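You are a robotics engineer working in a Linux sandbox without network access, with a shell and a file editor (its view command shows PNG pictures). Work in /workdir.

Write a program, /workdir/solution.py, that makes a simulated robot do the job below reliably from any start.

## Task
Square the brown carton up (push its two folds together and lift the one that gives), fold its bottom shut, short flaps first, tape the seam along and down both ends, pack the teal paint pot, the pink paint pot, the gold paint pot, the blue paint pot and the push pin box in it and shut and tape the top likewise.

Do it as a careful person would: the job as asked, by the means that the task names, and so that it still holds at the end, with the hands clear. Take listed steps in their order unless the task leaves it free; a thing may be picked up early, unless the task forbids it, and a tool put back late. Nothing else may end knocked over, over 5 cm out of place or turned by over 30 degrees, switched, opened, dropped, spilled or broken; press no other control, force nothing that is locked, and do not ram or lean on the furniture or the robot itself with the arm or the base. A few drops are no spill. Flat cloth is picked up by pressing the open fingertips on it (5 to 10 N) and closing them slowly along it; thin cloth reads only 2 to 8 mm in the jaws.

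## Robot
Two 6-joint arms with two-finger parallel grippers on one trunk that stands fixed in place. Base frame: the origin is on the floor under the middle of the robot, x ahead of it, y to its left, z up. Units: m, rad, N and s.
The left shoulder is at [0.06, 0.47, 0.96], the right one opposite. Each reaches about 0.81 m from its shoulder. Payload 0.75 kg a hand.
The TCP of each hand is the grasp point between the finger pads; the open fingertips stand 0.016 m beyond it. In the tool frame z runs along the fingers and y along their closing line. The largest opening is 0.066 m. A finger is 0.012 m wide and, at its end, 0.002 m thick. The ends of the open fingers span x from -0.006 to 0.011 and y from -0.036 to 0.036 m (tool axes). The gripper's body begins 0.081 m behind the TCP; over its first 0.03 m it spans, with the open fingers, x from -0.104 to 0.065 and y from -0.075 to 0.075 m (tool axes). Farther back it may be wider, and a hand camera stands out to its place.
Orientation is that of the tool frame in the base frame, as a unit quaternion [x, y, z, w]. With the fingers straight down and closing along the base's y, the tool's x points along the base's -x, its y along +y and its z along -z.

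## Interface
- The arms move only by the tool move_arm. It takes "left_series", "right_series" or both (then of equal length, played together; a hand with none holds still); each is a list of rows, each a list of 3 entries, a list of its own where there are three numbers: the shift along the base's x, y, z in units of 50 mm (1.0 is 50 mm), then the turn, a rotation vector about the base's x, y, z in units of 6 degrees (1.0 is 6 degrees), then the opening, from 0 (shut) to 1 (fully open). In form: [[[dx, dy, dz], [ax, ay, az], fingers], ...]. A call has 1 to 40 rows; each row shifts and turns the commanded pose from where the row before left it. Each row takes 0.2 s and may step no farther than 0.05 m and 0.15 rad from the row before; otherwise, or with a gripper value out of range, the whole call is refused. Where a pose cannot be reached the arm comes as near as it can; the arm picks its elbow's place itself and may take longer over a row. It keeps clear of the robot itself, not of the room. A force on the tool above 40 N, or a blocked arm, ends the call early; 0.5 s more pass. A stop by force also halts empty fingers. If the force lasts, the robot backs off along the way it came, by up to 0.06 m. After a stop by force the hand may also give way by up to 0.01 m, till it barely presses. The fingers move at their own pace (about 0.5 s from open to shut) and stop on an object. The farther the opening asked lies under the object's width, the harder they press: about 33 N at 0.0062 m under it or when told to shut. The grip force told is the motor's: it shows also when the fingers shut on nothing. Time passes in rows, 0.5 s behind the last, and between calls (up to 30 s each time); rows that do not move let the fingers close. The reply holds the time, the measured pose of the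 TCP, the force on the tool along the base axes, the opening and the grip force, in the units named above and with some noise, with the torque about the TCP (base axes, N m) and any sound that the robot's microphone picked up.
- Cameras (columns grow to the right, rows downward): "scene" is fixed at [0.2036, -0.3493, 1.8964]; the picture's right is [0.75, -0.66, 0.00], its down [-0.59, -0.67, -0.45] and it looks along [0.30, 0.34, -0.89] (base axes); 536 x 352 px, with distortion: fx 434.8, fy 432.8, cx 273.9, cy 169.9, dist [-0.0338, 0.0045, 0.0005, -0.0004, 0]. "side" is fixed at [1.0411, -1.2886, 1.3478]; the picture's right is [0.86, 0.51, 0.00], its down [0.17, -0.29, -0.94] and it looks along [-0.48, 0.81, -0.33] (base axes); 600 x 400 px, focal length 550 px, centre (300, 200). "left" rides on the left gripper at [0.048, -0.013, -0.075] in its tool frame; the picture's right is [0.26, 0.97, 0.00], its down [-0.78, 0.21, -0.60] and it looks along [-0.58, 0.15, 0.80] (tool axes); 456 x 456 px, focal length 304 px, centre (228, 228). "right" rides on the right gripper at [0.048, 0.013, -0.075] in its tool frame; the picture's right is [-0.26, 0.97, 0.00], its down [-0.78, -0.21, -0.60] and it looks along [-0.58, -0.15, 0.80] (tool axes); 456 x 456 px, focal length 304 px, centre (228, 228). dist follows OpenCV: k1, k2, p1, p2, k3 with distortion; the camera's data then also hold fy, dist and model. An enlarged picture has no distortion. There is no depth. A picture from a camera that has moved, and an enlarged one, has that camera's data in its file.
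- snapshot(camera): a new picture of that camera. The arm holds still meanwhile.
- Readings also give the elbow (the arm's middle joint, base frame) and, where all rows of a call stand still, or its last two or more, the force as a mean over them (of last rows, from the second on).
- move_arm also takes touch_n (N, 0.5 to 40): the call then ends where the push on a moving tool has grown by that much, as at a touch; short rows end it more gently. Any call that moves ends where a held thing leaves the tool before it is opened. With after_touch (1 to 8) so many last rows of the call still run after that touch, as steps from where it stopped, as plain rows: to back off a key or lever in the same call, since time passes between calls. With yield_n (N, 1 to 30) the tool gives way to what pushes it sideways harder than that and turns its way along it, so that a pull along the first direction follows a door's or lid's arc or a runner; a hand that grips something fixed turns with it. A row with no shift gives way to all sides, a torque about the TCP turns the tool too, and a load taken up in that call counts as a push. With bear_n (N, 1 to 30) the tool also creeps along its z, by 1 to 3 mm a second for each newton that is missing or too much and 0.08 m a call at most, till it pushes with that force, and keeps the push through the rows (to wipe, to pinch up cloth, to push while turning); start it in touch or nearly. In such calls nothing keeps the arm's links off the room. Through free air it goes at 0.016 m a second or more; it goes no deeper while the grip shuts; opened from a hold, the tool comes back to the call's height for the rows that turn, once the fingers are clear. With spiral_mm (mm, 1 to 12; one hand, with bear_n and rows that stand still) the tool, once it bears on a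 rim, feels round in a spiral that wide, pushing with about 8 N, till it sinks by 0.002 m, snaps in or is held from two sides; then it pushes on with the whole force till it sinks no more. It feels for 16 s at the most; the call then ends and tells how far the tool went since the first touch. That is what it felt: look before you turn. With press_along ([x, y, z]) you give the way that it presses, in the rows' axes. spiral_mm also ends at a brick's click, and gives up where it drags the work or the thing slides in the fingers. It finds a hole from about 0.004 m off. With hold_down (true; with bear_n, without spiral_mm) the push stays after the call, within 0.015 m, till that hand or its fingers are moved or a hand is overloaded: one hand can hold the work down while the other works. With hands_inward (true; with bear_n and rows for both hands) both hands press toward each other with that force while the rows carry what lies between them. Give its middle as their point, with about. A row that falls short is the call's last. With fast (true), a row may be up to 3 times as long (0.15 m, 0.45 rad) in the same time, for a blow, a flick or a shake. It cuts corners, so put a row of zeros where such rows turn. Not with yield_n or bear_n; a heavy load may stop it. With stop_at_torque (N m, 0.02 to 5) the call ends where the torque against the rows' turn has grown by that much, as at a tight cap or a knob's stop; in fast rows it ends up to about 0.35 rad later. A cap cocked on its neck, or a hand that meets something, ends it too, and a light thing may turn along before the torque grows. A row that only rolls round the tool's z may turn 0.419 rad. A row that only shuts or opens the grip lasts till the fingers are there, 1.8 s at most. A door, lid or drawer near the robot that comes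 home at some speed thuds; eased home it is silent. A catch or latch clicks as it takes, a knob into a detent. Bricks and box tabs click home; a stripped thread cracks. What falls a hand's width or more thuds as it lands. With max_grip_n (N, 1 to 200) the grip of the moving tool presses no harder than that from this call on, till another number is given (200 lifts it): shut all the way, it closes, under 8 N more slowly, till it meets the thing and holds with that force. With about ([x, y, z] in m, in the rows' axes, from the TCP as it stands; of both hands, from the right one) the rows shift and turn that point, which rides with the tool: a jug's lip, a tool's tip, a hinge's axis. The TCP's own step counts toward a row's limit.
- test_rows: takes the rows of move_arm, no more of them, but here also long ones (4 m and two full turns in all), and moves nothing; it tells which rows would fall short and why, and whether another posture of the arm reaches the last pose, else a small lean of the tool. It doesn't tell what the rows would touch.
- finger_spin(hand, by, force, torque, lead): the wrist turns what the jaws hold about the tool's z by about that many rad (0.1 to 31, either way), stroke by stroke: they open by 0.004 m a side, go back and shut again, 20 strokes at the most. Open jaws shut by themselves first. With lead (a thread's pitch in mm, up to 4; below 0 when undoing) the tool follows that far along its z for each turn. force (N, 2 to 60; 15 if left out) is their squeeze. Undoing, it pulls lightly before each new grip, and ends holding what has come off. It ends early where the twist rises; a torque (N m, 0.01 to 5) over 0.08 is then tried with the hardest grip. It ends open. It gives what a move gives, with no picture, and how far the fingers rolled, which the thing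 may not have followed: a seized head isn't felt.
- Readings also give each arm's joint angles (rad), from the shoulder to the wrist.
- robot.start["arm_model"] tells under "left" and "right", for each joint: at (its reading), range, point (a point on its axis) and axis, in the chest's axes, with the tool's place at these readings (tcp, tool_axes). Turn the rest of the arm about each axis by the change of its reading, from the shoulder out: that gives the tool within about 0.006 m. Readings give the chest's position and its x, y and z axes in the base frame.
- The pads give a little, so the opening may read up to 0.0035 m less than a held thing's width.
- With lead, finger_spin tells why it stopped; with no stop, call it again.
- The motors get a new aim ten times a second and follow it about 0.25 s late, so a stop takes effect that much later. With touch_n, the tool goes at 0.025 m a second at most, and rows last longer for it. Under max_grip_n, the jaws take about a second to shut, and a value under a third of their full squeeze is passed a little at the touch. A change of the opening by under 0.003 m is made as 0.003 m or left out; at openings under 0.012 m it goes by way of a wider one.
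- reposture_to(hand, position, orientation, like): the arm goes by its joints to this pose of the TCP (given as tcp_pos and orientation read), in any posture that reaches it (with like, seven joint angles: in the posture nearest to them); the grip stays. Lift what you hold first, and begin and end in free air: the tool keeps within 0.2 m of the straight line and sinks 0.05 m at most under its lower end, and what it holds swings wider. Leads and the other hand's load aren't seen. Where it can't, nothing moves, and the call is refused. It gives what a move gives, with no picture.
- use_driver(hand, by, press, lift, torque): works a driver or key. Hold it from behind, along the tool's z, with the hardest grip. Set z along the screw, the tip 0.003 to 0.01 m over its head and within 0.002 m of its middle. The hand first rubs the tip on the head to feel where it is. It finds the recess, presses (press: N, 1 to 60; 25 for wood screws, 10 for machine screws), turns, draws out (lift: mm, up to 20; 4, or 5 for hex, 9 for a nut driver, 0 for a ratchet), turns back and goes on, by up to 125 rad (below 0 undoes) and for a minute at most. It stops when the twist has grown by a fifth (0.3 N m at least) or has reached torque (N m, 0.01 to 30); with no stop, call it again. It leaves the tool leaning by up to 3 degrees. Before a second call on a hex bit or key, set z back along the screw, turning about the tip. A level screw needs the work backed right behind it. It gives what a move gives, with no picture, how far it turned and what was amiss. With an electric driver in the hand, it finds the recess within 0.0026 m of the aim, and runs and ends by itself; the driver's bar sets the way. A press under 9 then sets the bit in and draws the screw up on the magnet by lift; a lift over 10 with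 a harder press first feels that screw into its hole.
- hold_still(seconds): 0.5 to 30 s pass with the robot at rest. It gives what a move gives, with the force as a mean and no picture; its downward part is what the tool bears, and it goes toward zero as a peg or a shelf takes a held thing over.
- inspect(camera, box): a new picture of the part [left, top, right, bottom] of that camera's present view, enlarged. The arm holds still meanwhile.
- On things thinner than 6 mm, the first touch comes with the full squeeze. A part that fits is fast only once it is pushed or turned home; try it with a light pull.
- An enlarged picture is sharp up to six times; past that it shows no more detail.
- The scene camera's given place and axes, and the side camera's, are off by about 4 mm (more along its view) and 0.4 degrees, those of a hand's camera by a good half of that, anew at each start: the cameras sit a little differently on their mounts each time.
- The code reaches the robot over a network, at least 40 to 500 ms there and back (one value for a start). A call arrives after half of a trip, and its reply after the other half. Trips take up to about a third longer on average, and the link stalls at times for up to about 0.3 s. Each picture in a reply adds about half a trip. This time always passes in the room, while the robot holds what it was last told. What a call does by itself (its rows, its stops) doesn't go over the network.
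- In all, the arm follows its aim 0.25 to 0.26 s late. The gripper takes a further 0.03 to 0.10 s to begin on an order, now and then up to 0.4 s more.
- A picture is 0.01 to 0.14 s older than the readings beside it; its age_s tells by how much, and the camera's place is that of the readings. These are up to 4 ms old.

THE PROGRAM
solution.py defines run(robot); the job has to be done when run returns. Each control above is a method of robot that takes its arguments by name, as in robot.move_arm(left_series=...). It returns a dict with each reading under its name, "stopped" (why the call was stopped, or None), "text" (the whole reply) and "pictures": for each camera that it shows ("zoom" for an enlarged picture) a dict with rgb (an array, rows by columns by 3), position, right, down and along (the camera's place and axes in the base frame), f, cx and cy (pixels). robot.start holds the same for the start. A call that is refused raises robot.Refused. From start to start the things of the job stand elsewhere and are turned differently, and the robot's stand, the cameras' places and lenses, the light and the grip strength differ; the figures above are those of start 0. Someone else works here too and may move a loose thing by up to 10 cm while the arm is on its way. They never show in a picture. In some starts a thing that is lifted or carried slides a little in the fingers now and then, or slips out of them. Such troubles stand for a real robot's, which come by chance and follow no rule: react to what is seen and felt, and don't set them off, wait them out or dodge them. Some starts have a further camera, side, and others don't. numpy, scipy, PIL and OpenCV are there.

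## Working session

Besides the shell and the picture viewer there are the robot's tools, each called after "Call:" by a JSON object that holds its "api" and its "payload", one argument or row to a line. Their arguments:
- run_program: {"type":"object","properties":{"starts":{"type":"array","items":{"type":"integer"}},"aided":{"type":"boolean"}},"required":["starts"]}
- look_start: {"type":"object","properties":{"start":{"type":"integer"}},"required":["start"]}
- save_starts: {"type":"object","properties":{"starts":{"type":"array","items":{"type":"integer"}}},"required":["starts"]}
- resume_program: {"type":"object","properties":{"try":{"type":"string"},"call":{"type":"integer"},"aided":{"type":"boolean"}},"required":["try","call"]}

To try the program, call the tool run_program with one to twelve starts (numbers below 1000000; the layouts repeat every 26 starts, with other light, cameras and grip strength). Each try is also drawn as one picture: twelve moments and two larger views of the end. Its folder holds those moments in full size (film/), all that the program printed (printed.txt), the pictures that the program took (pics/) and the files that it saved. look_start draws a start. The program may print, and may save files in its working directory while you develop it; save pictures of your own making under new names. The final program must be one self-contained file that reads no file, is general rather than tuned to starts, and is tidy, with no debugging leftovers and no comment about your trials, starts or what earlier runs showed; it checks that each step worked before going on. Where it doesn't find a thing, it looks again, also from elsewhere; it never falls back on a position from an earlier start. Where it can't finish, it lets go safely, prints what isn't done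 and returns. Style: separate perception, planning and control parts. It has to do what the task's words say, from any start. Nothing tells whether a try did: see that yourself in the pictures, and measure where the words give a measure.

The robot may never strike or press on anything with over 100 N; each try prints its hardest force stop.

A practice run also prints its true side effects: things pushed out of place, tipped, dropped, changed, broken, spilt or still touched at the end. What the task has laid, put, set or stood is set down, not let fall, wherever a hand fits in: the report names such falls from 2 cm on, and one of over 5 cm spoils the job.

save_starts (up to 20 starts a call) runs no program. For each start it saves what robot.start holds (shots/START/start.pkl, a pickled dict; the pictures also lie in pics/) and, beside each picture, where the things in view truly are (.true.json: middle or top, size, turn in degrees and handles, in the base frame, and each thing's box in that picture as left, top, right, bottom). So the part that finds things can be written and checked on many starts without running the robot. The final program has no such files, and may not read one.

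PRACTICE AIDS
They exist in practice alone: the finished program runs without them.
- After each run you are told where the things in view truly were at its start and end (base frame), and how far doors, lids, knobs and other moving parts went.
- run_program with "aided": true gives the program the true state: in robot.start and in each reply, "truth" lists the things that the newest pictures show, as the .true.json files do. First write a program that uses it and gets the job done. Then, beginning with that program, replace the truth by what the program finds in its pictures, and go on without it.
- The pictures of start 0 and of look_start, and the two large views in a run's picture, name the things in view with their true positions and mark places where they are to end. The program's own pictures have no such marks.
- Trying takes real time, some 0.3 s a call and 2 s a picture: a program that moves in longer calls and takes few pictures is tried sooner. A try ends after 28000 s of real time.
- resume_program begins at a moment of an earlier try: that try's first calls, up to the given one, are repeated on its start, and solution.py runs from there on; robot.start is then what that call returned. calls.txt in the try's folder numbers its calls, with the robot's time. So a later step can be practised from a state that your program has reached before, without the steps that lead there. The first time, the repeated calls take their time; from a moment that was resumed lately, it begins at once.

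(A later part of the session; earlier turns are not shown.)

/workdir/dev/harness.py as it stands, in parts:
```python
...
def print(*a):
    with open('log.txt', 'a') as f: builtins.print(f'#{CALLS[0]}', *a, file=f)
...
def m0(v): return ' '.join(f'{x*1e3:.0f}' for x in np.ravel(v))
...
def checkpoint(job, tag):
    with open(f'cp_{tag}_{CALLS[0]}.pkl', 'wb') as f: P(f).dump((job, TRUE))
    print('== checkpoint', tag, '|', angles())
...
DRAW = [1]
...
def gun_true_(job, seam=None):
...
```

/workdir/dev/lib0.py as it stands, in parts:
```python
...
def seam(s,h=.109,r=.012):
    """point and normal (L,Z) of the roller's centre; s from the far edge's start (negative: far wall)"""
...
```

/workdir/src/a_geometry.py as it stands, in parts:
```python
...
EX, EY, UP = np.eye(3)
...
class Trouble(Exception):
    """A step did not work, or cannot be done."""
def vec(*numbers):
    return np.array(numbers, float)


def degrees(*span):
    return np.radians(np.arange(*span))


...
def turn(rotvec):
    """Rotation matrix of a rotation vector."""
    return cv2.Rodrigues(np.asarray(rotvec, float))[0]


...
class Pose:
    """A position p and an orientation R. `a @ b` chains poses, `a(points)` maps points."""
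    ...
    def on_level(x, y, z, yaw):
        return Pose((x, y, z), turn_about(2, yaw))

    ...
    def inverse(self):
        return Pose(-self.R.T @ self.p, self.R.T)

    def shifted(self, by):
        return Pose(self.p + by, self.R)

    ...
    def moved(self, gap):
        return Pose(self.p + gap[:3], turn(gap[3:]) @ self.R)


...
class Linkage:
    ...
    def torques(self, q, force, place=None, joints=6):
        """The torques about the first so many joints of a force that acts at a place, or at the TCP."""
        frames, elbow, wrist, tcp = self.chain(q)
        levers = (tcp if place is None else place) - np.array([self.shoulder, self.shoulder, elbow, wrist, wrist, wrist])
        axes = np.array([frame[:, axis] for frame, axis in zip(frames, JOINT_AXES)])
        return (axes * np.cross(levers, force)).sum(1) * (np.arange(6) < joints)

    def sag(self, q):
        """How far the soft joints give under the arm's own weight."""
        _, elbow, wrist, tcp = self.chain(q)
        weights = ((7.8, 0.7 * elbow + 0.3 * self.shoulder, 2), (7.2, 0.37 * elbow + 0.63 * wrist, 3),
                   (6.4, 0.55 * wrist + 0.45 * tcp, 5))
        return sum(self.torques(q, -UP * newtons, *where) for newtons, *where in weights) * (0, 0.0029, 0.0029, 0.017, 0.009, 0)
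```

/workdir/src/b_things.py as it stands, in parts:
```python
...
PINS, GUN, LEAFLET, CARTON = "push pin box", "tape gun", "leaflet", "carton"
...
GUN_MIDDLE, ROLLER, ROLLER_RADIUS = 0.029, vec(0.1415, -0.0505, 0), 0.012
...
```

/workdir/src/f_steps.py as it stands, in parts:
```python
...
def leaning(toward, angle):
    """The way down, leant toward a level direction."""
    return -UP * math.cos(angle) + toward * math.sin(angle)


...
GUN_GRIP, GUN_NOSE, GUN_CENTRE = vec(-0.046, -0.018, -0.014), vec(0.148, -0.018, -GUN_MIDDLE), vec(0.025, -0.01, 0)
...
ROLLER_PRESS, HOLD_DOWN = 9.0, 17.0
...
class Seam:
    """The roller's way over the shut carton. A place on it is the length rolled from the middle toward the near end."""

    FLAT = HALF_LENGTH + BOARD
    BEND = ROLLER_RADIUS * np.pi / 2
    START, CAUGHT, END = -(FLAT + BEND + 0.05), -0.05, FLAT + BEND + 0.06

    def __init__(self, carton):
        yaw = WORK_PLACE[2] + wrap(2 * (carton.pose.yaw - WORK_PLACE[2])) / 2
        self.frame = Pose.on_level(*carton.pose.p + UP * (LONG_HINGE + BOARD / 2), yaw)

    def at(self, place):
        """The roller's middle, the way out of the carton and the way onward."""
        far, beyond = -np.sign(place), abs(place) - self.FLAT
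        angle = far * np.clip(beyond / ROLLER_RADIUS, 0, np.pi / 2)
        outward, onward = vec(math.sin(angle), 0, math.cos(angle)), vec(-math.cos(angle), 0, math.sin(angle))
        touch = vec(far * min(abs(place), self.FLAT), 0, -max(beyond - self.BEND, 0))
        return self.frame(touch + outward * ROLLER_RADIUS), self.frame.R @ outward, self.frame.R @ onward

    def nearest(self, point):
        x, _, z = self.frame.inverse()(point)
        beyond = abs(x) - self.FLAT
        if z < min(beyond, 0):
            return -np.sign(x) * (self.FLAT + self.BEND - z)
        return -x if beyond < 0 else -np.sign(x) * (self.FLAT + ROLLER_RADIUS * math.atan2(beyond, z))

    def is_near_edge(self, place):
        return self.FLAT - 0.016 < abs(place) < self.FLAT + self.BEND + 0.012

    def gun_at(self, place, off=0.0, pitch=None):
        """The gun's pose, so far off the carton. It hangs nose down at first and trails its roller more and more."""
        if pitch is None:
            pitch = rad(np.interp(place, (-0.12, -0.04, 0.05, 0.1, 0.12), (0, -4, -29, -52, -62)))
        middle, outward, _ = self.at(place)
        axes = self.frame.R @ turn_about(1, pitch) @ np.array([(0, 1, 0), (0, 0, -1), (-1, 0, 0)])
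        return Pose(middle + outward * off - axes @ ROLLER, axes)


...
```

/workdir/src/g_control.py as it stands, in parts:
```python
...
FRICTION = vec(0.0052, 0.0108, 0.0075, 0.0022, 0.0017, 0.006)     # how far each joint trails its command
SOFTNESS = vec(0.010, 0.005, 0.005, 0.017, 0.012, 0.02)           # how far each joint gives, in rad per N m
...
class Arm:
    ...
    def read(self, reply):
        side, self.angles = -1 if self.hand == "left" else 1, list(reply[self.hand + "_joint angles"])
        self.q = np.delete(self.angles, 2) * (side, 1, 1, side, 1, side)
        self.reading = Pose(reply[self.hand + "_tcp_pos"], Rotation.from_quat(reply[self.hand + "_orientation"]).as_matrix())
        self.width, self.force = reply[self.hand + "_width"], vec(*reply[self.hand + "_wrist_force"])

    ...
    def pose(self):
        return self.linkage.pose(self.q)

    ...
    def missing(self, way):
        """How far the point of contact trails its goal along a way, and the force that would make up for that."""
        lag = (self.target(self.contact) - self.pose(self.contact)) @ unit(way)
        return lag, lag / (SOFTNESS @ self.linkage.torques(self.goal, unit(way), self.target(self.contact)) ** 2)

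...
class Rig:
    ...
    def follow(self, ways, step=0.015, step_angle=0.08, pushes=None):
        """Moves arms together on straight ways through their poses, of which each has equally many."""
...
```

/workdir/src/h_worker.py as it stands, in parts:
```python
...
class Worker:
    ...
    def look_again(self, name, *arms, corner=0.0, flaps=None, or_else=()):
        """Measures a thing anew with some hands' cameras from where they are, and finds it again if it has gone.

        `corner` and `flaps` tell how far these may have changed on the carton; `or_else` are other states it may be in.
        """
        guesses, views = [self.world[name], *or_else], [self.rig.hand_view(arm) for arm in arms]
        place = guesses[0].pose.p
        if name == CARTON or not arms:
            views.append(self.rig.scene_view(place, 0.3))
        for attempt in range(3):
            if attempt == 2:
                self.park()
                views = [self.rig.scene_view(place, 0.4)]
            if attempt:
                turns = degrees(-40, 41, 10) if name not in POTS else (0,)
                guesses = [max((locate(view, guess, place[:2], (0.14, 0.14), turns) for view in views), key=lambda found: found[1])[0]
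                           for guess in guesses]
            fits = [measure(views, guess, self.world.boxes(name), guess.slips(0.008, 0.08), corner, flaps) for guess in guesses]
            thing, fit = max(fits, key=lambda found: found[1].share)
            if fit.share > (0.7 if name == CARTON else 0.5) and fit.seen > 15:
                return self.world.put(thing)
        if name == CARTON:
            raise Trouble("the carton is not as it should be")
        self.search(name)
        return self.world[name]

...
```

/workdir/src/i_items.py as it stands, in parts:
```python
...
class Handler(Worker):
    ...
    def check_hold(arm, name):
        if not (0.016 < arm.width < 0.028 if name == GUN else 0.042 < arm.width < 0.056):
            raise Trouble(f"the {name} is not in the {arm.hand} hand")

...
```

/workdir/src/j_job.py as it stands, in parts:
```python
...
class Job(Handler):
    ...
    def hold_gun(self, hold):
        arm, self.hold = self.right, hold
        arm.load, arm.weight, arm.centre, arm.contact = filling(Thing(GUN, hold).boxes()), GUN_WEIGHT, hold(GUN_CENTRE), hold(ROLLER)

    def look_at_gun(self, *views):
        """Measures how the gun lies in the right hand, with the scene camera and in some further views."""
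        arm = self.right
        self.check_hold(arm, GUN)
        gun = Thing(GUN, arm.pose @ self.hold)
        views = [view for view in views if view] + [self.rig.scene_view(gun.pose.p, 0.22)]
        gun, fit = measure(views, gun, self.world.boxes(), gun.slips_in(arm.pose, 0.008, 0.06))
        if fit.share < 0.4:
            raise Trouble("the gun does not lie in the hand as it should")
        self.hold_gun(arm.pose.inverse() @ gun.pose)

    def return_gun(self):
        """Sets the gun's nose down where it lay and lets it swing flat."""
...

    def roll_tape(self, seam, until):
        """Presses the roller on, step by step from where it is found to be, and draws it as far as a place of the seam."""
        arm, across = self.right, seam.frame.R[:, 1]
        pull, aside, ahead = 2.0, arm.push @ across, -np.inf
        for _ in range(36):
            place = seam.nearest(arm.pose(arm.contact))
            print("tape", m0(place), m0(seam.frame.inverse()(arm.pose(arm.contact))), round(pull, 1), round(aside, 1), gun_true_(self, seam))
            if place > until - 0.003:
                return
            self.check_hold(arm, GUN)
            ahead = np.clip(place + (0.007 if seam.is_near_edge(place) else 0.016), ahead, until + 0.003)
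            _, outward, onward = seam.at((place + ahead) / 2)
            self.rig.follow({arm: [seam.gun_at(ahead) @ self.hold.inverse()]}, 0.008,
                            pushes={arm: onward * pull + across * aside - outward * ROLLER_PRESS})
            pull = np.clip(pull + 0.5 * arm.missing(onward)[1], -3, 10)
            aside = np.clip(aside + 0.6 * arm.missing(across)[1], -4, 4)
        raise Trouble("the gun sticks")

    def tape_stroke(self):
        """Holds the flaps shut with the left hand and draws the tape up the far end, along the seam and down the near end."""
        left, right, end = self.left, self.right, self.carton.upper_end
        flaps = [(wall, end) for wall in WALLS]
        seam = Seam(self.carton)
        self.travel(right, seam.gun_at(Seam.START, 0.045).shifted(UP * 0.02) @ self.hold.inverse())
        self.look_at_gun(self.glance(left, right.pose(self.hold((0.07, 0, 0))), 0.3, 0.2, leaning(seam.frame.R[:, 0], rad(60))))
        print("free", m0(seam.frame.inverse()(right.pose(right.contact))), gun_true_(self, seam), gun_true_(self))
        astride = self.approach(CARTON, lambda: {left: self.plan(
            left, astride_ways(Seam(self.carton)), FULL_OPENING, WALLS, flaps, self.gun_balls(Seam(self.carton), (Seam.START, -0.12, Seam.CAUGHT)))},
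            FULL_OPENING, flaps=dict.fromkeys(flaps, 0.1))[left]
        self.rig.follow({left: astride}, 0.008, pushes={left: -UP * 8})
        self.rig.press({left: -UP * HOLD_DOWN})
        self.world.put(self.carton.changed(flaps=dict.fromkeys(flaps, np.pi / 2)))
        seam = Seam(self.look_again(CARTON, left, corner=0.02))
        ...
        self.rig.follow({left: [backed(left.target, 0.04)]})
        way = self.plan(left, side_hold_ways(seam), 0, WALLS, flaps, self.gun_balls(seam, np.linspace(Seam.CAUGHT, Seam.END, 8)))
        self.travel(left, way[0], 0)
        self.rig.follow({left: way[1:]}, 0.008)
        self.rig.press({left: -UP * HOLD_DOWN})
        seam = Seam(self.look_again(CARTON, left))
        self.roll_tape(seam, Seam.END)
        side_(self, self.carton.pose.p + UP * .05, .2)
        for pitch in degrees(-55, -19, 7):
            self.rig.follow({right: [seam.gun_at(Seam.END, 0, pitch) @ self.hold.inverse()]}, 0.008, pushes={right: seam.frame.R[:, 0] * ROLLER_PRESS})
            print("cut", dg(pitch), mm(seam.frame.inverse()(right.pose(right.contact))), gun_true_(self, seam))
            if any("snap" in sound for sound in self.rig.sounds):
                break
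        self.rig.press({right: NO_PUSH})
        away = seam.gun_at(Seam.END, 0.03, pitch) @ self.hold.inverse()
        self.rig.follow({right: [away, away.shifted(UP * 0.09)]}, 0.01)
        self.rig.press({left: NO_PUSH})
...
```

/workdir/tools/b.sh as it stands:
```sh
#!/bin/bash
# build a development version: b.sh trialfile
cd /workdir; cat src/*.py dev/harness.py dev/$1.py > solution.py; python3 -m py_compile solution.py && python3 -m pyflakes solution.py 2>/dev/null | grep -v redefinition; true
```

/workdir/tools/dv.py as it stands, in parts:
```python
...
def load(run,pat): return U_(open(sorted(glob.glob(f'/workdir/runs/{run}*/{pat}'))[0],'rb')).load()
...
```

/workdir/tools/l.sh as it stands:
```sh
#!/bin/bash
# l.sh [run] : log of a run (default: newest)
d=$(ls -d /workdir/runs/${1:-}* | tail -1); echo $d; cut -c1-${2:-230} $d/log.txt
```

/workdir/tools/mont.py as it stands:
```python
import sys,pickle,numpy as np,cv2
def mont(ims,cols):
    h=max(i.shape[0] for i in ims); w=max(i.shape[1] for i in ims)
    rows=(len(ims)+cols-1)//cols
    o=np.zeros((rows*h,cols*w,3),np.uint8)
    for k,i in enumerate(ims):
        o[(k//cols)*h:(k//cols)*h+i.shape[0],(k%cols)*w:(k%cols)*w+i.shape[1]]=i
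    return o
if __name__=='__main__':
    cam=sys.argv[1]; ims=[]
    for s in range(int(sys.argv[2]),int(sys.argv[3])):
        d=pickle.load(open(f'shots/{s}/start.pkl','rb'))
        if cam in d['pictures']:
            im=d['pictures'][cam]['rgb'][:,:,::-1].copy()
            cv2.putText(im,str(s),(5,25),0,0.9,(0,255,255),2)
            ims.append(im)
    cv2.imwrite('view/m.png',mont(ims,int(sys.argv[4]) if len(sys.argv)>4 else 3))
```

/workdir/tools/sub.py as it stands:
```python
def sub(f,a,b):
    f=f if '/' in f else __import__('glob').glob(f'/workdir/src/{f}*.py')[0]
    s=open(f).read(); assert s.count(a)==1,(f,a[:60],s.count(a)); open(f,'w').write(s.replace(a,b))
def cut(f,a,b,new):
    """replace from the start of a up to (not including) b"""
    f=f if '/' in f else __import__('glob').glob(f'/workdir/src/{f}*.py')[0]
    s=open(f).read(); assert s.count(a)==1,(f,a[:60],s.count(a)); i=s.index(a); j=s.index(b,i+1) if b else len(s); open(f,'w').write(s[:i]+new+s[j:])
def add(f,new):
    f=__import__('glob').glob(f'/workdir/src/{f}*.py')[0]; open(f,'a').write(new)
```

View /workdir/view/m.png

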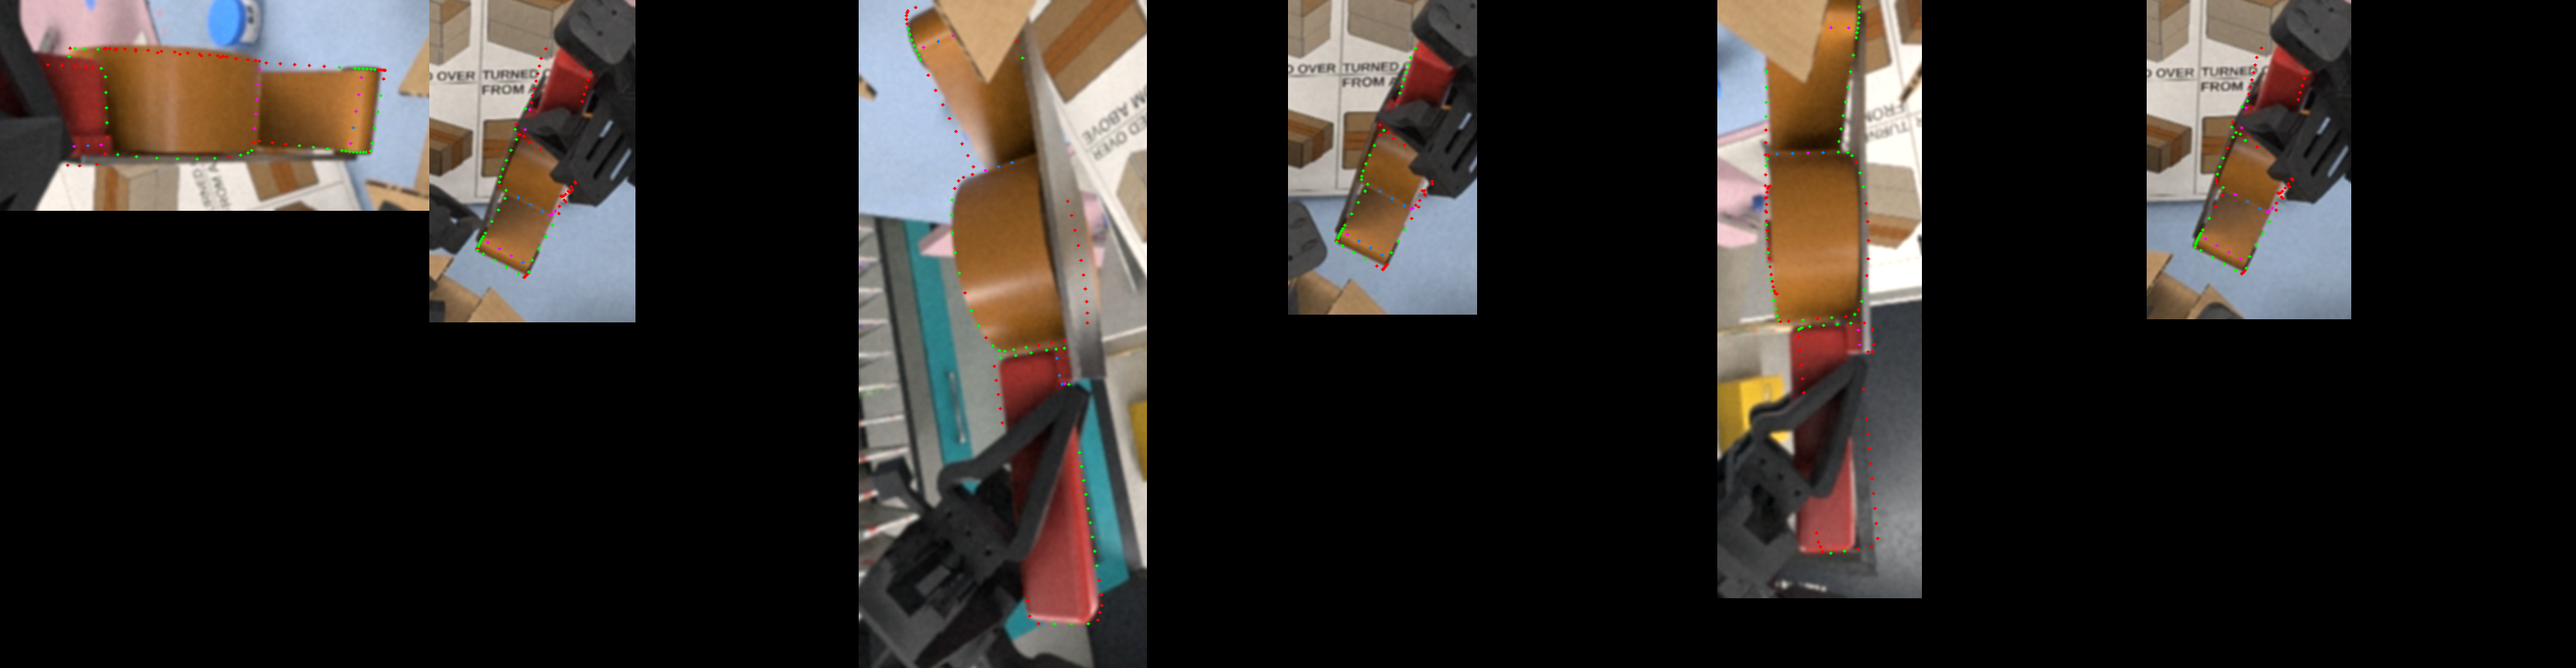

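```bash
cd /workdir; PYTHONPATH=tools python3 - <<'E'
from sub import *
sub('j','if fit.share < 0.4:','if fit.share < 0.28:')
sub('j','0.3, 0.2, leaning(seam.frame.R[:, 0], rad(60))))','0.3, 0.15, leaning(seam.frame.R[:, 0], rad(65))))')
E
cat > dev/t6.py <<'E'
RESUME=('097_start4','gun')
def trial(job):
    DRAW[0]=1
    job.tape_stroke(); checkpoint(job,'taped')
    job.return_gun(); checkpoint(job,'returned')
E
tools/b.sh t6
```

```text
(no output)
```

Call:
{"api": "resume_program", "payload": {
  "try": "097_start4",
  "call": 284,
  "aided": true
}}

```text
start 4: the program ran to its end; ended at 828 s after 63 calls; force stops 0; side effects: kit carton back bottom is still touched; kit gun is still touched; picture: runs/099_start4/film.png
truly, at the start (base frame, m): brown carton middle [0.463, 0.092, 0.742], turned -93.0 degrees; teal paint pot middle [0.59, 0.215, 0.76], turned -79.0 degrees; brown carton inside top [0.421, 0.095, 0.818], turned -93.0 degrees; pink paint pot middle [0.61, 0.322, 0.76], turned -102.0 degrees; gold paint pot middle [0.499, -0.312, 0.76], turned -84.0 degrees; blue paint pot middle [0.743, -0.344, 0.76], turned -105.0 degrees; push pin box middle [0.463, 0.29, 0.757], turned -90.0 degrees; brown carton left bottom flap middle [0.382, 0.127, 0.748], turned to 0.0 degrees (shut 90.0, open 0.0); brown carton back bottom flap middle [0.369, -0.053, 0.751], turned to 0.0 degrees (shut 90.0, open 0.0); brown carton front bottom flap middle [0.377, 0.097, 0.742], turned to 0.0 degrees (shut 90.0, open 0.0); brown carton left wall middle [0.464, 0.123, 0.748], turned to 2.0 degrees (shut 90.0, open 0.0); brown carton back wall middle [0.455, -0.057, 0.751], turned to 178.0 degrees (shut 90.0, open 0.0); brown carton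 left top flap middle [0.547, 0.118, 0.748], turned to 0.0 degrees (shut 90.0, open 0.0); brown carton front top flap middle [0.549, 0.088, 0.742], turned to 0.0 degrees (shut 90.0, open 0.0); brown carton back top flap middle [0.542, -0.062, 0.751], turned to 0.0 degrees (shut 90.0, open 0.0)
truly, at the end (base frame, m): brown carton middle [0.373, -0.118, 0.864], turned -33.0 degrees; teal paint pot middle [0.331, 0.354, 0.76], turned -79.0 degrees; brown carton inside top [0.415, -0.053, 0.906], turned -33.0 degrees; pink paint pot middle [0.61, 0.322, 0.76], turned -102.0 degrees; gold paint pot middle [0.499, -0.312, 0.76], turned -84.0 degrees; blue paint pot middle [0.743, -0.344, 0.76], turned -105.0 degrees; push pin box middle [0.454, 0.403, 0.757], turned -55.0 degrees; brown carton back bottom flap middle [0.438, -0.022, 0.912], turned to 90.3 degrees (shut 90.0, open 0.0); brown carton back wall middle [0.459, 0.01, 0.864], turned to 91.3 degrees (shut 90.0, open 0.0); red tape gun middle [0.258, 0.048, 0.996], turned -42.0 degrees; brown carton left bottom flap middle [0.358, -0.018, 0.908], turned to 90.0 degrees (shut 90.0, open 0.0); brown carton right bottom flap middle [0.474, -0.09, 0.908], turned to 90.0 degrees (shut 90.0, open 0.0); brown carton front bottom flap middle [0.394, -0.086, 0.912], turned to 89.9 degrees (shut 90.0, open 0.0); brown carton left wall middle [0.326, 0.004, 0.864], turned to 88.7 degrees (shut 90.0, open 0.0); brown carton right wall middle [0.506, -0.111, 0.864], turned to 88.7 degrees (shut 90.0, open 0.0); brown carton back top flap middle [0.458, 0.009, 0.778], turned to 1.5 degrees (shut 90.0, open 0.0)
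truly, parts that move: brown carton left bottom flap turns from 90 (shut) to 0 (open) degrees: 0 at the start, 0 to 90 on the way, 90 at the end; brown carton back bottom flap turns from 90 (shut) to 0 (open) degrees: 0 at the start, 0 to 90.3 on the way, 90.3 at the end; brown carton front bottom flap turns from 90 (shut) to 0 (open) degrees: 0 at the start, 0 to 90.3 on the way, 89.9 at the end; brown carton left wall turns from 90 (shut) to 0 (open) degrees: 2 at the start, 2 to 88.7 on the way, 88.7 at the end; brown carton back wall turns from 90 (shut) to 0 (open) degrees: 178 at the start, 91.3 to 178 on the way, 91.3 at the end; brown carton left top flap turns from 90 (shut) to 0 (open) degrees: 0 at the start, -1.1 to 0 on the way, -1 at the end; brown carton front top flap turns from 90 (shut) to 0 (open) degrees: 0 at the start, 0 to 2 on the way, 1.3 at the end; brown carton back top flap turns from 90 (shut) to 0 (open) degrees: 0 at the start, 0 to 1.5 on the way, 1.5 at the end
```

```bash
cd /workdir; tools/l.sh "" 170 | sed 's/ *heard: rip/ rip/' | awk '{if ($2=="rip") printf "r "; else print}' | head -70
```

```text
/workdir/runs/099_start4
#289    measure share 0.35 of 171 EST tape gun 595.9 -170.4 1029.5 yaw -15.0 TRUE ([0.599, -0.173, 1.027], 34.0, 94, True)
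#289 free 171 0 -26 | T 172 4 -29 psi -1 C 415 -55 -33 | hold -55.6 -21.2 -18.9 rot 6.6 -45.7 -4.1 EST -53.9 -19.6 -12.0 rot -0.2 -42.2 -1.0
#292    measure share 0.68 of 307 EST corner 87.3 bB=46 fT=1 fB=51 lB=87 rB=90 front 370.2 -115.1 863.8 yaw -32.1 | TRUE bB=46 fB=53 lB=88 lT=-1 lW=89 rB=88 rW=89 front (
#292    measure share 0.68 of 310 EST corner 87.3 bB=46 fT=1 fB=51 lB=87 rB=90 front 370.2 -115.2 863.8 yaw -32.1 | TRUE bB=46 fB=53 lB=88 lT=-1 lW=89 rB=88 rW=89 front (
#295    measure share 1.00 of 130 EST corner 87.3 bB=46 fT=1 fB=51 lB=86 rB=90 front 370.0 -113.7 863.8 yaw -32.6 | TRUE  front ([0.373, -0.119, 0.864], -33.0, 90)
#299    measure share 0.80 of 268 EST corner 87.3 bB=43 fT=1 fB=51 lB=84 rB=90 front 370.2 -113.4 863.8 yaw -32.8 | TRUE bB=46 fB=53 fT=2 lB=88 lT=-1 lW=89 rB=88 front ([
#307    measure share 0.84 of 192 EST corner 87.7 bB=90 fT=1 fB=90 lB=90 rB=90 front 371.4 -113.9 863.8 yaw -32.2 | TRUE bB=90 fB=90 fT=1 lB=90 lT=-1 lW=89 rB=90 front ([
#311 free 132 2 -51 | T 135 7 -52 psi -0 C 415 -54 -33 | hold -54.1 -21.5 -19.0 rot 5.9 -46.0 -3.8 EST -53.9 -19.6 -12.0 rot -0.2 -42.2 -1.0
#313 tape -181 107 2 -54 2.0 0.0 | T 123 7 -61 psi -3 C 415 -55 -33
r #314 tape -166 105 5 -39 2.3 -1.3 | T 122 12 -46 psi -3 C 415 -55 -33
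r #315 tape -152 106 3 -25 2.5 -2.2 | T 124 8 -31 psi -3 C 415 -55 -33
r #316 tape -139 106 2 -11 3.1 -2.8 | T 124 7 -17 psi -3 C 415 -55 -33
#317 tape -132 106 2 -4 3.1 -3.3 | T 123 6 -10 psi -3 C 415 -55 -33
#318 tape -105 105 2 3 3.0 -3.8 | T 122 6 -4 psi -3 C 415 -55 -33
#319 tape -146 104 -17 -18 3.5 1.3 | T 122 -11 -24 psi -5 C 415 -55 -33
r #320 tape -52 52 13 19 -0.7 -2.7 | T 63 13 14 psi -0 C 415 -55 -33
#329    measure share 0.89 of 188 EST corner 87.7 bB=90 fT=1 fB=90 lB=90 rB=90 front 371.5 -113.3 863.8 yaw -32.6 | TRUE bB=90 fB=90 lB=90 lW=89 rB=90 rW=89 front ([0.373
#329 tape -41 41 15 21 2.0 1.3 | T 52 17 16 psi 0 C 415 -55 -33
#330 rip, rip 
#330 tape -18 18 5 15 1.3 -0.3 | T 25 -6 12 psi -9 C 415 -55 -33
r #331 tape -0 0 2 15 1.2 -1.0 | T 9 -7 12 psi -16 C 415 -55 -33
#332 tape 14 -14 0 12 1.4 -1.2 | T 1 -7 12 psi -23 C 415 -54 -33
r #333 tape 27 -27 0 10 1.7 -1.2 | T -9 -8 12 psi -28 C 415 -54 -33
r #334 tape 43 -43 0 9 1.7 -1.3 | T -25 -8 12 psi -31 C 415 -54 -33
r #335 tape 61 -61 -2 6 1.5 -0.6 | T -43 -11 12 psi -38 C 415 -54 -33
r #336 tape 82 -82 -2 4 1.0 0.2 | T -64 -10 12 psi -46 C 415 -54 -33
r #337 tape 101 -101 -2 2 0.6 1.0 | T -86 -11 12 psi -55 C 415 -54 -33
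r #338 tape 124 -112 -1 1 0.1 1.3 | T -97 -11 11 psi -60 C 415 -54 -33
#339 tape 90 -90 -1 5 1.5 1.8 | T -80 -10 11 psi -66 C 415 -54 -33
r #340 tape 132 -116 1 -5 2.0 1.2 | T -98 -7 12 psi -69 C 415 -54 -33
r #341 tape 83 -83 -0 -1 3.8 1.4 | T -69 -8 12 psi -70 C 415 -54 -33
r #342 tape 140 -122 3 -13 3.5 0.2 | T -100 -9 11 psi -72 C 415 -54 -33
r #343 tape 84 -84 -1 -13 6.0 0.5 | T -64 -16 12 psi -73 C 415 -54 -33
#344 tape 157 -103 -1 -30 7.1 1.0 | T -77 -32 14 psi -77 C 415 -54 -33
#345 tape 158 -85 1 -31 9.6 0.7 | T -60 -31 15 psi -80 C 415 -54 -33
#346 tape 162 -84 -0 -35 10.0 0.7 | T -59 -33 14 psi -80 C 415 -54 -33
#347 tape 165 -83 -1 -37 10.0 1.2 | T -57 -36 17 psi -82 C 415 -54 -33
#347 Traceback (most recent call last):
  File "solution.py", line 2039, in run
    try: trial(job)
         ~~~~~^^^^^
  File "solution.py", line 2064, in trial
    job.tape_stroke(); checkpoint(job,'taped')
    ~~~~~~~~~~~~~~~^^
  File "solution.py", line 1943, in tape_stroke
    self.roll_tape(seam, Seam.END)
    ~~~~~~~~~~~~~~^^^^^^^^^^^^^^^^
  File "solution.py", line 1903, in roll_tape
    self.check_hold(arm, GUN)
    ~~~~~~~~~~~~~~~^^^^^^^^^^
  File "solution.py", line 1613, in check_hold
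    raise Trouble(f"the {name} is not in the {arm.hand} hand")
<run_path>.Trouble: the tape gun is not in the right hand

#347 end, cpu 3.7 TRUE bB=90 bT=2 fB=90 lB=90 lW=89 rB=90 rW=89
```

```bash
cd /workdir; d=$(ls -d runs/066*); n=$(wc -l < dev/lib0.py); tail -n +$((n-5)) $d/solution.py | cut -c1-220 | tail -90; ls $d; cut -c1-200 $d/log.txt 2>/dev/null | head -60
```

```text
        P,n=seam(s); t=A([-n[1],n[0]]); g.bt=getattr(g,'bt',0)
        Q=P-n*press+t*g.bt
        g.to((Q[0],Q[1],psi(s)),v=.012,quiet=True); r=rollerat(g)
        d=P-r[[0,2]]; g.bt=np.clip(g.bt+.6*d@t,-.03,.035); g.e=g.e-g.W*r[1]*.7
        print(f'  #{b.n} s {s*1e3:.0f} r',(r*1e3).round(0),'bt',round(g.bt*1e3),'F',(b.F['right']@g.B).round(0),'w',round(b.w['right']*1e3,1),'q',np.degrees(b.q['right'][3:5]).round(0))
        if any(abs(s-x)<1e-4 for x in look): g.look(P[0]*.8,r=.12)
def rep(g,tag):
    b=g.b; r=rollerat(g)
    print(f'  #{b.n} {tag} r',(r*1e3).round(0),'cmd',(g.u*1e3).round(0),'F',(b.F['right']@g.B).round(0),'w',round(b.w['right']*1e3,1),'q',np.degrees(b.q['right'][3:5]).round(0)); return r
def mv(g,tag,psi,l=None,z=None,dl=0,dz=0,v=.008):
    if l is not None: g.u[0]=l
    if z is not None: g.u[2]=z
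    g.u+=[dl,0,dz]
    g.to((g.u[0],g.u[2],psi,g.u[1]),v=v,quiet=True); r=rep(g,tag); g.u[1]-=.7*(r[1]-g.w0); return r
def run(robot):
    b=Bot(robot,('063',233,20))
    g=Gun(b); g.w0=.005; p,R=b.cmd['right']; G=R@b.hold[1].T; g.u=(p+G@(ROLLER-b.hold[0])-g.c)@g.B; rep(g,'start')
    r=mv(g,'edge',-66,l=-.108,z=.004); g.look(-.1,-.02)
    for l in (-.1,-.09,-.08,-.07): r=mv(g,'press',-68,l=l,dz=-.002)
    g.look(-.1,-.02)
    for i in range(10):
        if r[2]<-.042: break
        r=mv(g,'wall',-68,dz=-.01)
    g.look(-.1,-.04)
    for psi in (-58,-48,-40,-33,-26):
        r=mv(g,'cut',psi,dz=.002); g.look(-.1,-.04)
    for i in range(3): r=mv(g,'off',psi,dl=-.04)
    g.look(-.1,-.04); g.look(-.05,cam='scene',r=.2); b.angles()
calls.pkl
calls.txt
film
film.png
log.txt
pics
printed.txt
solution.py
   inhand [-43.8 -11.8 -18. ] [  6.3 -41.   -6.7] roller [339.8  33.2 912.4] axis [-0.565 -0.825 -0.001] gx [ 0.53 -0.36 -0.76]
  #234 start r [-117.    9.   -2.] cmd [-117.   11.    2.] F [ 1. -1. -2.] w 19.4 q [-61.  62.]
  #235 edge r [-105.    8.   -5.] cmd [-108.   11.    4.] F [  9. -10.  -4.] w 19.2 q [-80.  73.]
    roller [-118.    7.  -13.] axis [-0.04 -1.   -0.04] psi -61 hold [-40. -16. -19.] [  5. -40.  -1.] carton [0. 0.] -34.0
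  #237 press r [-104.    8.   -6.] cmd [-100.    9.    2.] F [-5.  4. -2.] w 19.4 q [-82.  73.]
  #238 press r [-102.    5.  -20.] cmd [-90.   7.   0.] F [-12.  13.  -7.] w 19.4 q [-83.  72.]
  #239 press r [-100.    5.  -21.] cmd [-80.   7.  -2.] F [-12.  13.  -6.] w 19.4 q [-83.  71.]
   TXT ['heard: rip']
  #240 press r [-98.   6. -23.] cmd [-70.   6.  -4.] F [-14.  11.  -5.] w 19.4 q [-84.  70.]
    roller [-114.   -0.  -34.] axis [-0.03 -1.   -0.03] psi -62 hold [-39. -16. -18.] [  3. -38.   1.] carton [4. 1.] -33.0
  #242 wall r [-97.   6. -26.] cmd [-70.   6. -14.] F [-11.   7.  -4.] w 19.4 q [-85.  70.]
   TXT ['heard: rip']
  #243 wall r [-97.   6. -30.] cmd [-70.   5. -24.] F [-7.  2. -2.] w 19.4 q [-85.  70.]
  #244 wall r [-96.   6. -36.] cmd [-70.   5. -34.] F [-7. -0. -1.] w 19.4 q [-86.  70.]
  #245 wall r [-96.   5. -46.] cmd [-70.   4. -44.] F [-7.  2. -1.] w 19.4 q [-86.  70.]
    roller [-112.   -2.  -59.] axis [-0.03 -1.   -0.05] psi -60 hold [-40. -15. -18.] [  4. -38.   1.] carton [ 5. -0.] -33.0
  #247 cut r [-94.   3. -59.] cmd [-70.   4. -42.] F [-11.  11.  -7.] w 19.4 q [-80.  64.]
    roller [-112.   -5.  -71.] axis [-0.05 -1.   -0.02] psi -52 hold [-41. -13. -18.] [  4. -37.   1.] carton [ 5. -0.] -33.0
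   TXT ['heard: snap']
  #249 cut r [-94.   4. -58.] cmd [-70.   6. -40.] F [-11.  11.  -6.] w 19.4 q [-72.  58.]
    roller [-113.   -4.  -69.] axis [-0.06 -1.    0.  ] psi -42 hold [-43. -11. -18.] [  4. -38.   1.] carton [ 5. -0.] -33.0
  #251 cut r [-98.   7. -50.] cmd [-70.   7. -38.] F [-11.  10.  -2.] w 19.4 q [-65.  54.]
    roller [-119.   -3.  -61.] axis [-0.07 -1.    0.02] psi -34 hold [-45. -10. -18.] [  4. -37.   1.] carton [ 5. -0.] -33.0
  #253 cut r [-101.    7.  -44.] cmd [-70.   5. -36.] F [-11.  10.  -1.] w 19.4 q [-58.  49.]
    roller [-123.   -4.  -53.] axis [-0.05 -1.    0.03] psi -27 hold [-47.  -9. -18.] [  5. -37.  -0.] carton [ 5. -0.] -33.0
  #255 cut r [-105.    6.  -39.] cmd [-70.   4. -34.] F [-11.   9.   0.] w 19.4 q [-50.  45.]
    roller [-125.   -4.  -48.] axis [-0.05 -1.    0.04] psi -20 hold [-49.  -8. -17.] [  5. -37.  -1.] carton [ 5. -0.] -33.0
  #257 off r [-106.   -5.  -41.] cmd [-110.    3.  -34.] F [ 4. -9. -5.] w 19.4 q [-50.  50.]
  #258 off r [-145.    2.  -41.] cmd [-150.   10.  -34.] F [  5. -12.  -6.] w 19.4 q [-50.  55.]
  #259 off r [-185.    6.  -40.] cmd [-190.   12.  -34.] F [  7. -12.  -6.] w 19.4 q [-50.  60.]
    roller [-205.   -3.  -47.] axis [-0.09 -0.99  0.05] psi -21 hold [-48. -10. -19.] [  5. -37.  -0.] carton [6. 0.] -33.0
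    roller [-205.   -3.  -47.] axis [-0.09 -0.99  0.05] psi -21 hold [-48. -10. -19.] [  5. -37.  -0.] carton [6. 0.] -33.0
   ANG bB=90.1 bT=1.1 bW=92.5 fB=90.2 lB=89.9 lW=87.5 rB=89.9 rW=87.5 [0.437, -0.043, 0.906] -33.0
```

```bash
cd /workdir; cat > /tmp/h1.py <<'E'
exec(open('/workdir/tools/dv.py').read())
import re
from scipy.optimize import least_squares
job,_=load('097','cp_gun*'); arm=job.right; L=arm.linkage
REC={r[0]:r for r in pickle.load(open('runs/099_start4/rec.pkl','rb')) if r[1]=='right'}
hold=Pose(vec(-53.9,-19.6,-12)/1e3,turn(np.radians((-.2,-42.2,-1)))@np.diag([1.,-1,-1])).inverse()
rows=[]
for l in open('runs/099_start4/log.txt'):
    m=re.match(r'#(\d+) (tape|free).*\| T (\S+) (\S+) (\S+) psi (\S+) C (\S+) (\S+) (\S+)',l)
    if not m: continue
    c=int(m[1]); v=[float(x) for x in m.groups()[2:]]
    if c>343: break
    r=REC[max(k for k in REC if k<=c)]; goal,q,aim,hd,push=r[2:7]
    f=Pose.on_level(v[4]/1e3-.0015,v[5]/1e3+.005,.9137,rad(-32.6))
    tool=arm.nominal.pose(goal)
    wt=arm.nominal.torques(goal,UP*4,tool(hold(GUN_CENTRE)))
    driven=aim+arm.nominal.sag(goal)-FRICTION*hd
    dq=q-(driven-SOFTNESS*wt)
    rows.append((c,q,dq,f,vec(*v[:3])/1e3,rad(v[3]),wt,r[7]))
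def pred(x,row):
    c,q,dq,f,T,psi,wt,F=row
    g=L.pose(q+x[:6]*dq)@hold.moved(x[6:12]); p=f.inverse()(g(ROLLER))
    return np.r_[(p-T)*1e3,3*math.degrees(math.atan2(-g.R[:,0]@f.R[:,0],-g.R[2,0])-psi)]
for name,mk in (('one',lambda y:np.r_[[y[0]]*6,y[1:7]]),('two',lambda y:np.r_[[y[0]]*3,[y[7]]*3,y[1:7]]),('six',lambda y:np.r_[y[0],y[7:12],y[1:7]])):
    s=least_squares(lambda y:np.r_[np.concatenate([pred(mk(y),r) for r in rows]),y[1:4]*500,y[4:7]*100,y[7:]*1],np.zeros(12),loss='soft_l1',f_scale=3)
    R=np.array([pred(mk(s.x),r) for r in rows]); print(name,mk(s.x),R.std(0))
for r,e in zip(rows,R): print(r[0],np.round(np.degrees(r[2]),1),np.round(pred(np.zeros(12),r)),np.round(e))
E
python3 /tmp/h1.py
```

```text
one [ 0.094  0.094  0.094  0.094  0.094  0.094  0.003 -0.002 -0.     0.032  0.005 -0.072] [5.507 7.304 3.982 5.986]
two [-0.189 -0.189 -0.189  0.904  0.904  0.904  0.005 -0.    -0.002  0.019  0.012 -0.041] [3.662 7.904 2.733 3.962]
six [-0.539  0.134 -0.663 -0.076  0.161  3.568  0.005 -0.004 -0.     0.018 -0.004 -0.033] [4.491 4.645 2.368 4.353]
289 [-0.  -0.2  0.4  0.1 -0.5 -0. ] [-1. -7.  2. -0.] [10. -8. -0. -7.]
311 [ 0.  -0.2  0.7  0.1 -0.4 -0.2] [-1. -7.  1.  0.] [12. -8. -1. -8.]
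313 [-2.3  0.3  0.  -1.3 -0.9 -1.2] [-15.  -6.   7.  15.] [-5. -4.  1. -1.]
314 [-2.3  0.4  0.5 -0.9 -1.1 -1.6] [-15.  -8.   7.  15.] [-1. -5.  2. -4.]
315 [-2.2  0.5  0.2 -1.2 -0.9 -1.2] [-17.  -6.   6.  15.] [-6. -3.  1. -1.]
316 [-2.1  0.3  0.7 -0.9 -1.1 -1.9] [-17.  -6.   5.  14.] [ 2. -2.  2. -7.]
317 [-2.   0.4  0.3 -1.1 -0.8 -1.4] [-16.  -5.   5.  14.] [-2. -3. -0. -3.]
318 [-2.   0.2  0.5 -0.8 -1.1 -1.8] [-15.  -5.   7.  14.] [ 3. -2.  3. -7.]
319 [-1.5  0.3  0.2 -0.6 -0.8 -0.7] [-16.  -7.   5.  15.] [-7. -7.  1.  4.]
320 [-0.5 -0.3 -0.3 -0.3 -0.4 -0.1] [-10.  -1.   5.   9.] [-2. -3. -1.  2.]
329 [-0.5 -0.3 -0.3 -0.3 -0.4 -0.1] [ 1. -5.  3.  9.] [ 9. -7. -3.  2.]
330 [-0.4 -1.8 -0.3 -0.3 -1.6  0.1] [-6. 10.  2.  5.] [ 1.  8.  0. -0.]
331 [-0.6 -1.9 -0.5 -0.6 -1.5 -0.5] [-7.  8.  2.  6.] [ 5.  5.  1. -5.]
332 [-0.6 -1.9 -0.1 -1.6 -1.7 -0.4] [-13.   6.  -0.  11.] [-2.  4.  2.  2.]
333 [-0.6 -1.5 -0.3 -2.1 -1.2 -0.9] [-15.   6.  -3.  13.] [-0.  3. -0.  0.]
334 [-0.6 -1.2 -0.7 -1.6 -0.8 -1.4] [-16.   7.  -3.  12.] [ 4.  1. -0. -4.]
335 [-0.3 -1.  -0.5 -2.2 -0.1 -0.9] [-16.   7.  -6.  15.] [ 1.  2. -2.  2.]
336 [-0.1 -0.8 -0.3 -2.3  0.2 -0.7] [-15.   6.  -8.  15.] [-0.  1. -3.  3.]
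337 [-0.3 -0.7 -0.4 -1.8  0.4 -0.9] [-13.   7. -10.  15.] [ 2.  2. -1.  1.]
338 [-0.3 -0.7 -0.2 -1.7  0.2 -0.6] [-13.   9. -10.  15.] [-1.  4. -2.  5.]
339 [ 0.3 -0.6  0.7 -0.1 -0.3  0.2] [-7.  7. -6.  8.] [0. 5. 0. 4.]
340 [-0.3 -0.8 -0.3 -2.8  0.7 -1.8] [-16.   7. -17.  19.] [ 1.  1.  3. -1.]
341 [-0.2 -0.4 -0.1 -0.9  0.1 -1. ] [-12.   6. -13.  17.] [0. 1. 1. 3.]
342 [-0.2 -0.9  0.  -3.4  0.4 -2. ] [-20.  10. -24.  27.] [-2.  6. -1.  6.]
343 [ 0.  -0.7 -0.4 -1.9  0.5 -1.3] [-18.  13. -26.  25.] [-2.  7. -9.  8.]
```

```bash
cd /workdir; PYTHONPATH=tools python3 - <<'E'
from sub import *
cut('j','    def roll_tape(self','    def tape_stroke','''    def roll_tape(self, seam, until):
        """Presses the roller on, step by step from where it is found to be, and draws it as far as a place of the seam.

        The gun rocks in the fingers as it is pressed, so its hold is corrected by what each flat face tells.
        """
        arm, pull, place = self.right, 2.0, -np.inf
        for _ in range(36):
            self.check_hold(arm, GUN)
            roller = arm.pose(arm.contact)
            place = max(place, seam.nearest(roller))
            middle, outward, _ = seam.at(place)
            print("tape", m0(place), m0(seam.frame.inverse()(arm.pose(arm.contact))), round(pull, 1), m0(arm.width), gun_true_(self, seam))
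            if not seam.is_near_edge(place):
                self.hold_gun(self.hold.shifted(outward @ arm.pose.R * ((middle - roller) @ outward)))
            if place > until - 0.003:
                return
            ahead = min(place + (0.008 if seam.is_near_edge(place) else 0.016), until + 0.003)
            _, outward, onward = seam.at(place - 0.002)
            press = ROLLER_PRESS * (0.55 if seam.is_near_edge(ahead) else 1)
            self.rig.follow({arm: [seam.gun_at(ahead) @ self.hold.inverse()]}, 0.008, pushes={arm: onward * pull - outward * press})
            pull = np.clip(pull + 0.4 * arm.missing(seam.at(ahead)[2])[1], 0, 6)
        raise Trouble("the gun sticks")

''')
sub('f','FLAT + BEND + 0.06','FLAT + BEND + 0.042')
sub('f','(0, -4, -29, -52, -62)','(0, -4, -27, -52, -64)')
sub('j','''        for pitch in degrees(-55, -19, 7):''','''        for pitch in degrees(-56, -19, 7):''')
sub('h',"if fit.share > (0.7 if name == CARTON else 0.5)","if fit.share > (0.62 if name == CARTON else 0.5)")
E
cat > tools/lt.sh <<'E'
#!/bin/bash
/workdir/tools/l.sh "$1" ${2:-150} | sed 's/ *heard: rip.*/ rip/' | awk '{if ($2=="rip") printf "r "; else print}' | head -${3:-70}
E
chmod +x tools/lt.sh; tools/b.sh t6
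```

```text
(no output)
```

Call:
{"api": "resume_program", "payload": {
  "try": "097_start4",
  "call": 284,
  "aided": true
}}

```text
start 4: the program ran to its end; ended at 831 s after 70 calls; force stops 0; side effects: none; picture: runs/100_start4/film.png
truly, at the start (base frame, m): brown carton middle [0.463, 0.092, 0.742], turned -93.0 degrees; teal paint pot middle [0.59, 0.215, 0.76], turned -79.0 degrees; brown carton inside top [0.421, 0.095, 0.818], turned -93.0 degrees; pink paint pot middle [0.61, 0.322, 0.76], turned -102.0 degrees; gold paint pot middle [0.499, -0.312, 0.76], turned -84.0 degrees; blue paint pot middle [0.743, -0.344, 0.76], turned -105.0 degrees; push pin box middle [0.463, 0.29, 0.757], turned -90.0 degrees; brown carton left bottom flap middle [0.382, 0.127, 0.748], turned to 0.0 degrees (shut 90.0, open 0.0); brown carton back bottom flap middle [0.369, -0.053, 0.751], turned to 0.0 degrees (shut 90.0, open 0.0); brown carton front bottom flap middle [0.377, 0.097, 0.742], turned to 0.0 degrees (shut 90.0, open 0.0); brown carton left wall middle [0.464, 0.123, 0.748], turned to 2.0 degrees (shut 90.0, open 0.0); brown carton back wall middle [0.455, -0.057, 0.751], turned to 178.0 degrees (shut 90.0, open 0.0); brown carton left top flap middle [0.547, 0.118, 0.748], turned to 0.0 degrees (shut 90.0, open 0.0); brown carton front top flap middle [0.549, 0.088, 0.742], turned to 0.0 degrees (shut 90.0, open 0.0); brown carton back top flap middle [0.542, -0.062, 0.751], turned to 0.0 degrees (shut 90.0, open 0.0)
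truly, at the end (base frame, m): brown carton middle [0.374, -0.119, 0.864], turned -33.0 degrees; teal paint pot middle [0.331, 0.354, 0.76], turned -79.0 degrees; brown carton inside top [0.416, -0.055, 0.906], turned -33.0 degrees; pink paint pot middle [0.61, 0.322, 0.76], turned -102.0 degrees; gold paint pot middle [0.499, -0.312, 0.76], turned -84.0 degrees; blue paint pot middle [0.743, -0.344, 0.76], turned -105.0 degrees; push pin box middle [0.454, 0.403, 0.757], turned -55.0 degrees; brown carton back bottom flap middle [0.439, -0.024, 0.912], turned to 90.3 degrees (shut 90.0, open 0.0); brown carton back wall middle [0.46, 0.008, 0.864], turned to 91.4 degrees (shut 90.0, open 0.0); brown carton left bottom flap middle [0.359, -0.019, 0.908], turned to 90.0 degrees (shut 90.0, open 0.0); brown carton right bottom flap middle [0.475, -0.092, 0.908], turned to 90.0 degrees (shut 90.0, open 0.0); red tape gun middle [0.533, -0.493, 0.769], turned 3.0 degrees; brown carton front bottom flap middle [0.395, -0.087, 0.912], turned to 90.2 degrees (shut 90.0, open 0.0); brown carton left wall middle [0.327, 0.002, 0.864], turned to 88.6 degrees (shut 90.0, open 0.0); brown carton back top flap middle [0.459, 0.008, 0.778], turned to 1.1 degrees (shut 90.0, open 0.0); brown carton left top flap middle [0.327, 0.003, 0.782], turned to -1.0 degrees (shut 90.0, open 0.0)
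truly, parts that move: brown carton left bottom flap turns from 90 (shut) to 0 (open) degrees: 0 at the start, 0 to 90 on the way, 90 at the end; brown carton back bottom flap turns from 90 (shut) to 0 (open) degrees: 0 at the start, 0 to 90.3 on the way, 90.3 at the end; brown carton front bottom flap turns from 90 (shut) to 0 (open) degrees: 0 at the start, 0 to 90.3 on the way, 90.2 at the end; brown carton left wall turns from 90 (shut) to 0 (open) degrees: 2 at the start, 2 to 88.6 on the way, 88.6 at the end; brown carton back wall turns from 90 (shut) to 0 (open) degrees: 178 at the start, 91.4 to 178 on the way, 91.4 at the end; brown carton left top flap turns from 90 (shut) to 0 (open) degrees: 0 at the start, -1.1 to 0 on the way, -1 at the end; brown carton front top flap turns from 90 (shut) to 0 (open) degrees: 0 at the start, 0 to 2 on the way, 1.6 at the end; brown carton back top flap turns from 90 (shut) to 0 (open) degrees: 0 at the start, 0 to 1.1 on the way, 1.1 at the end
```

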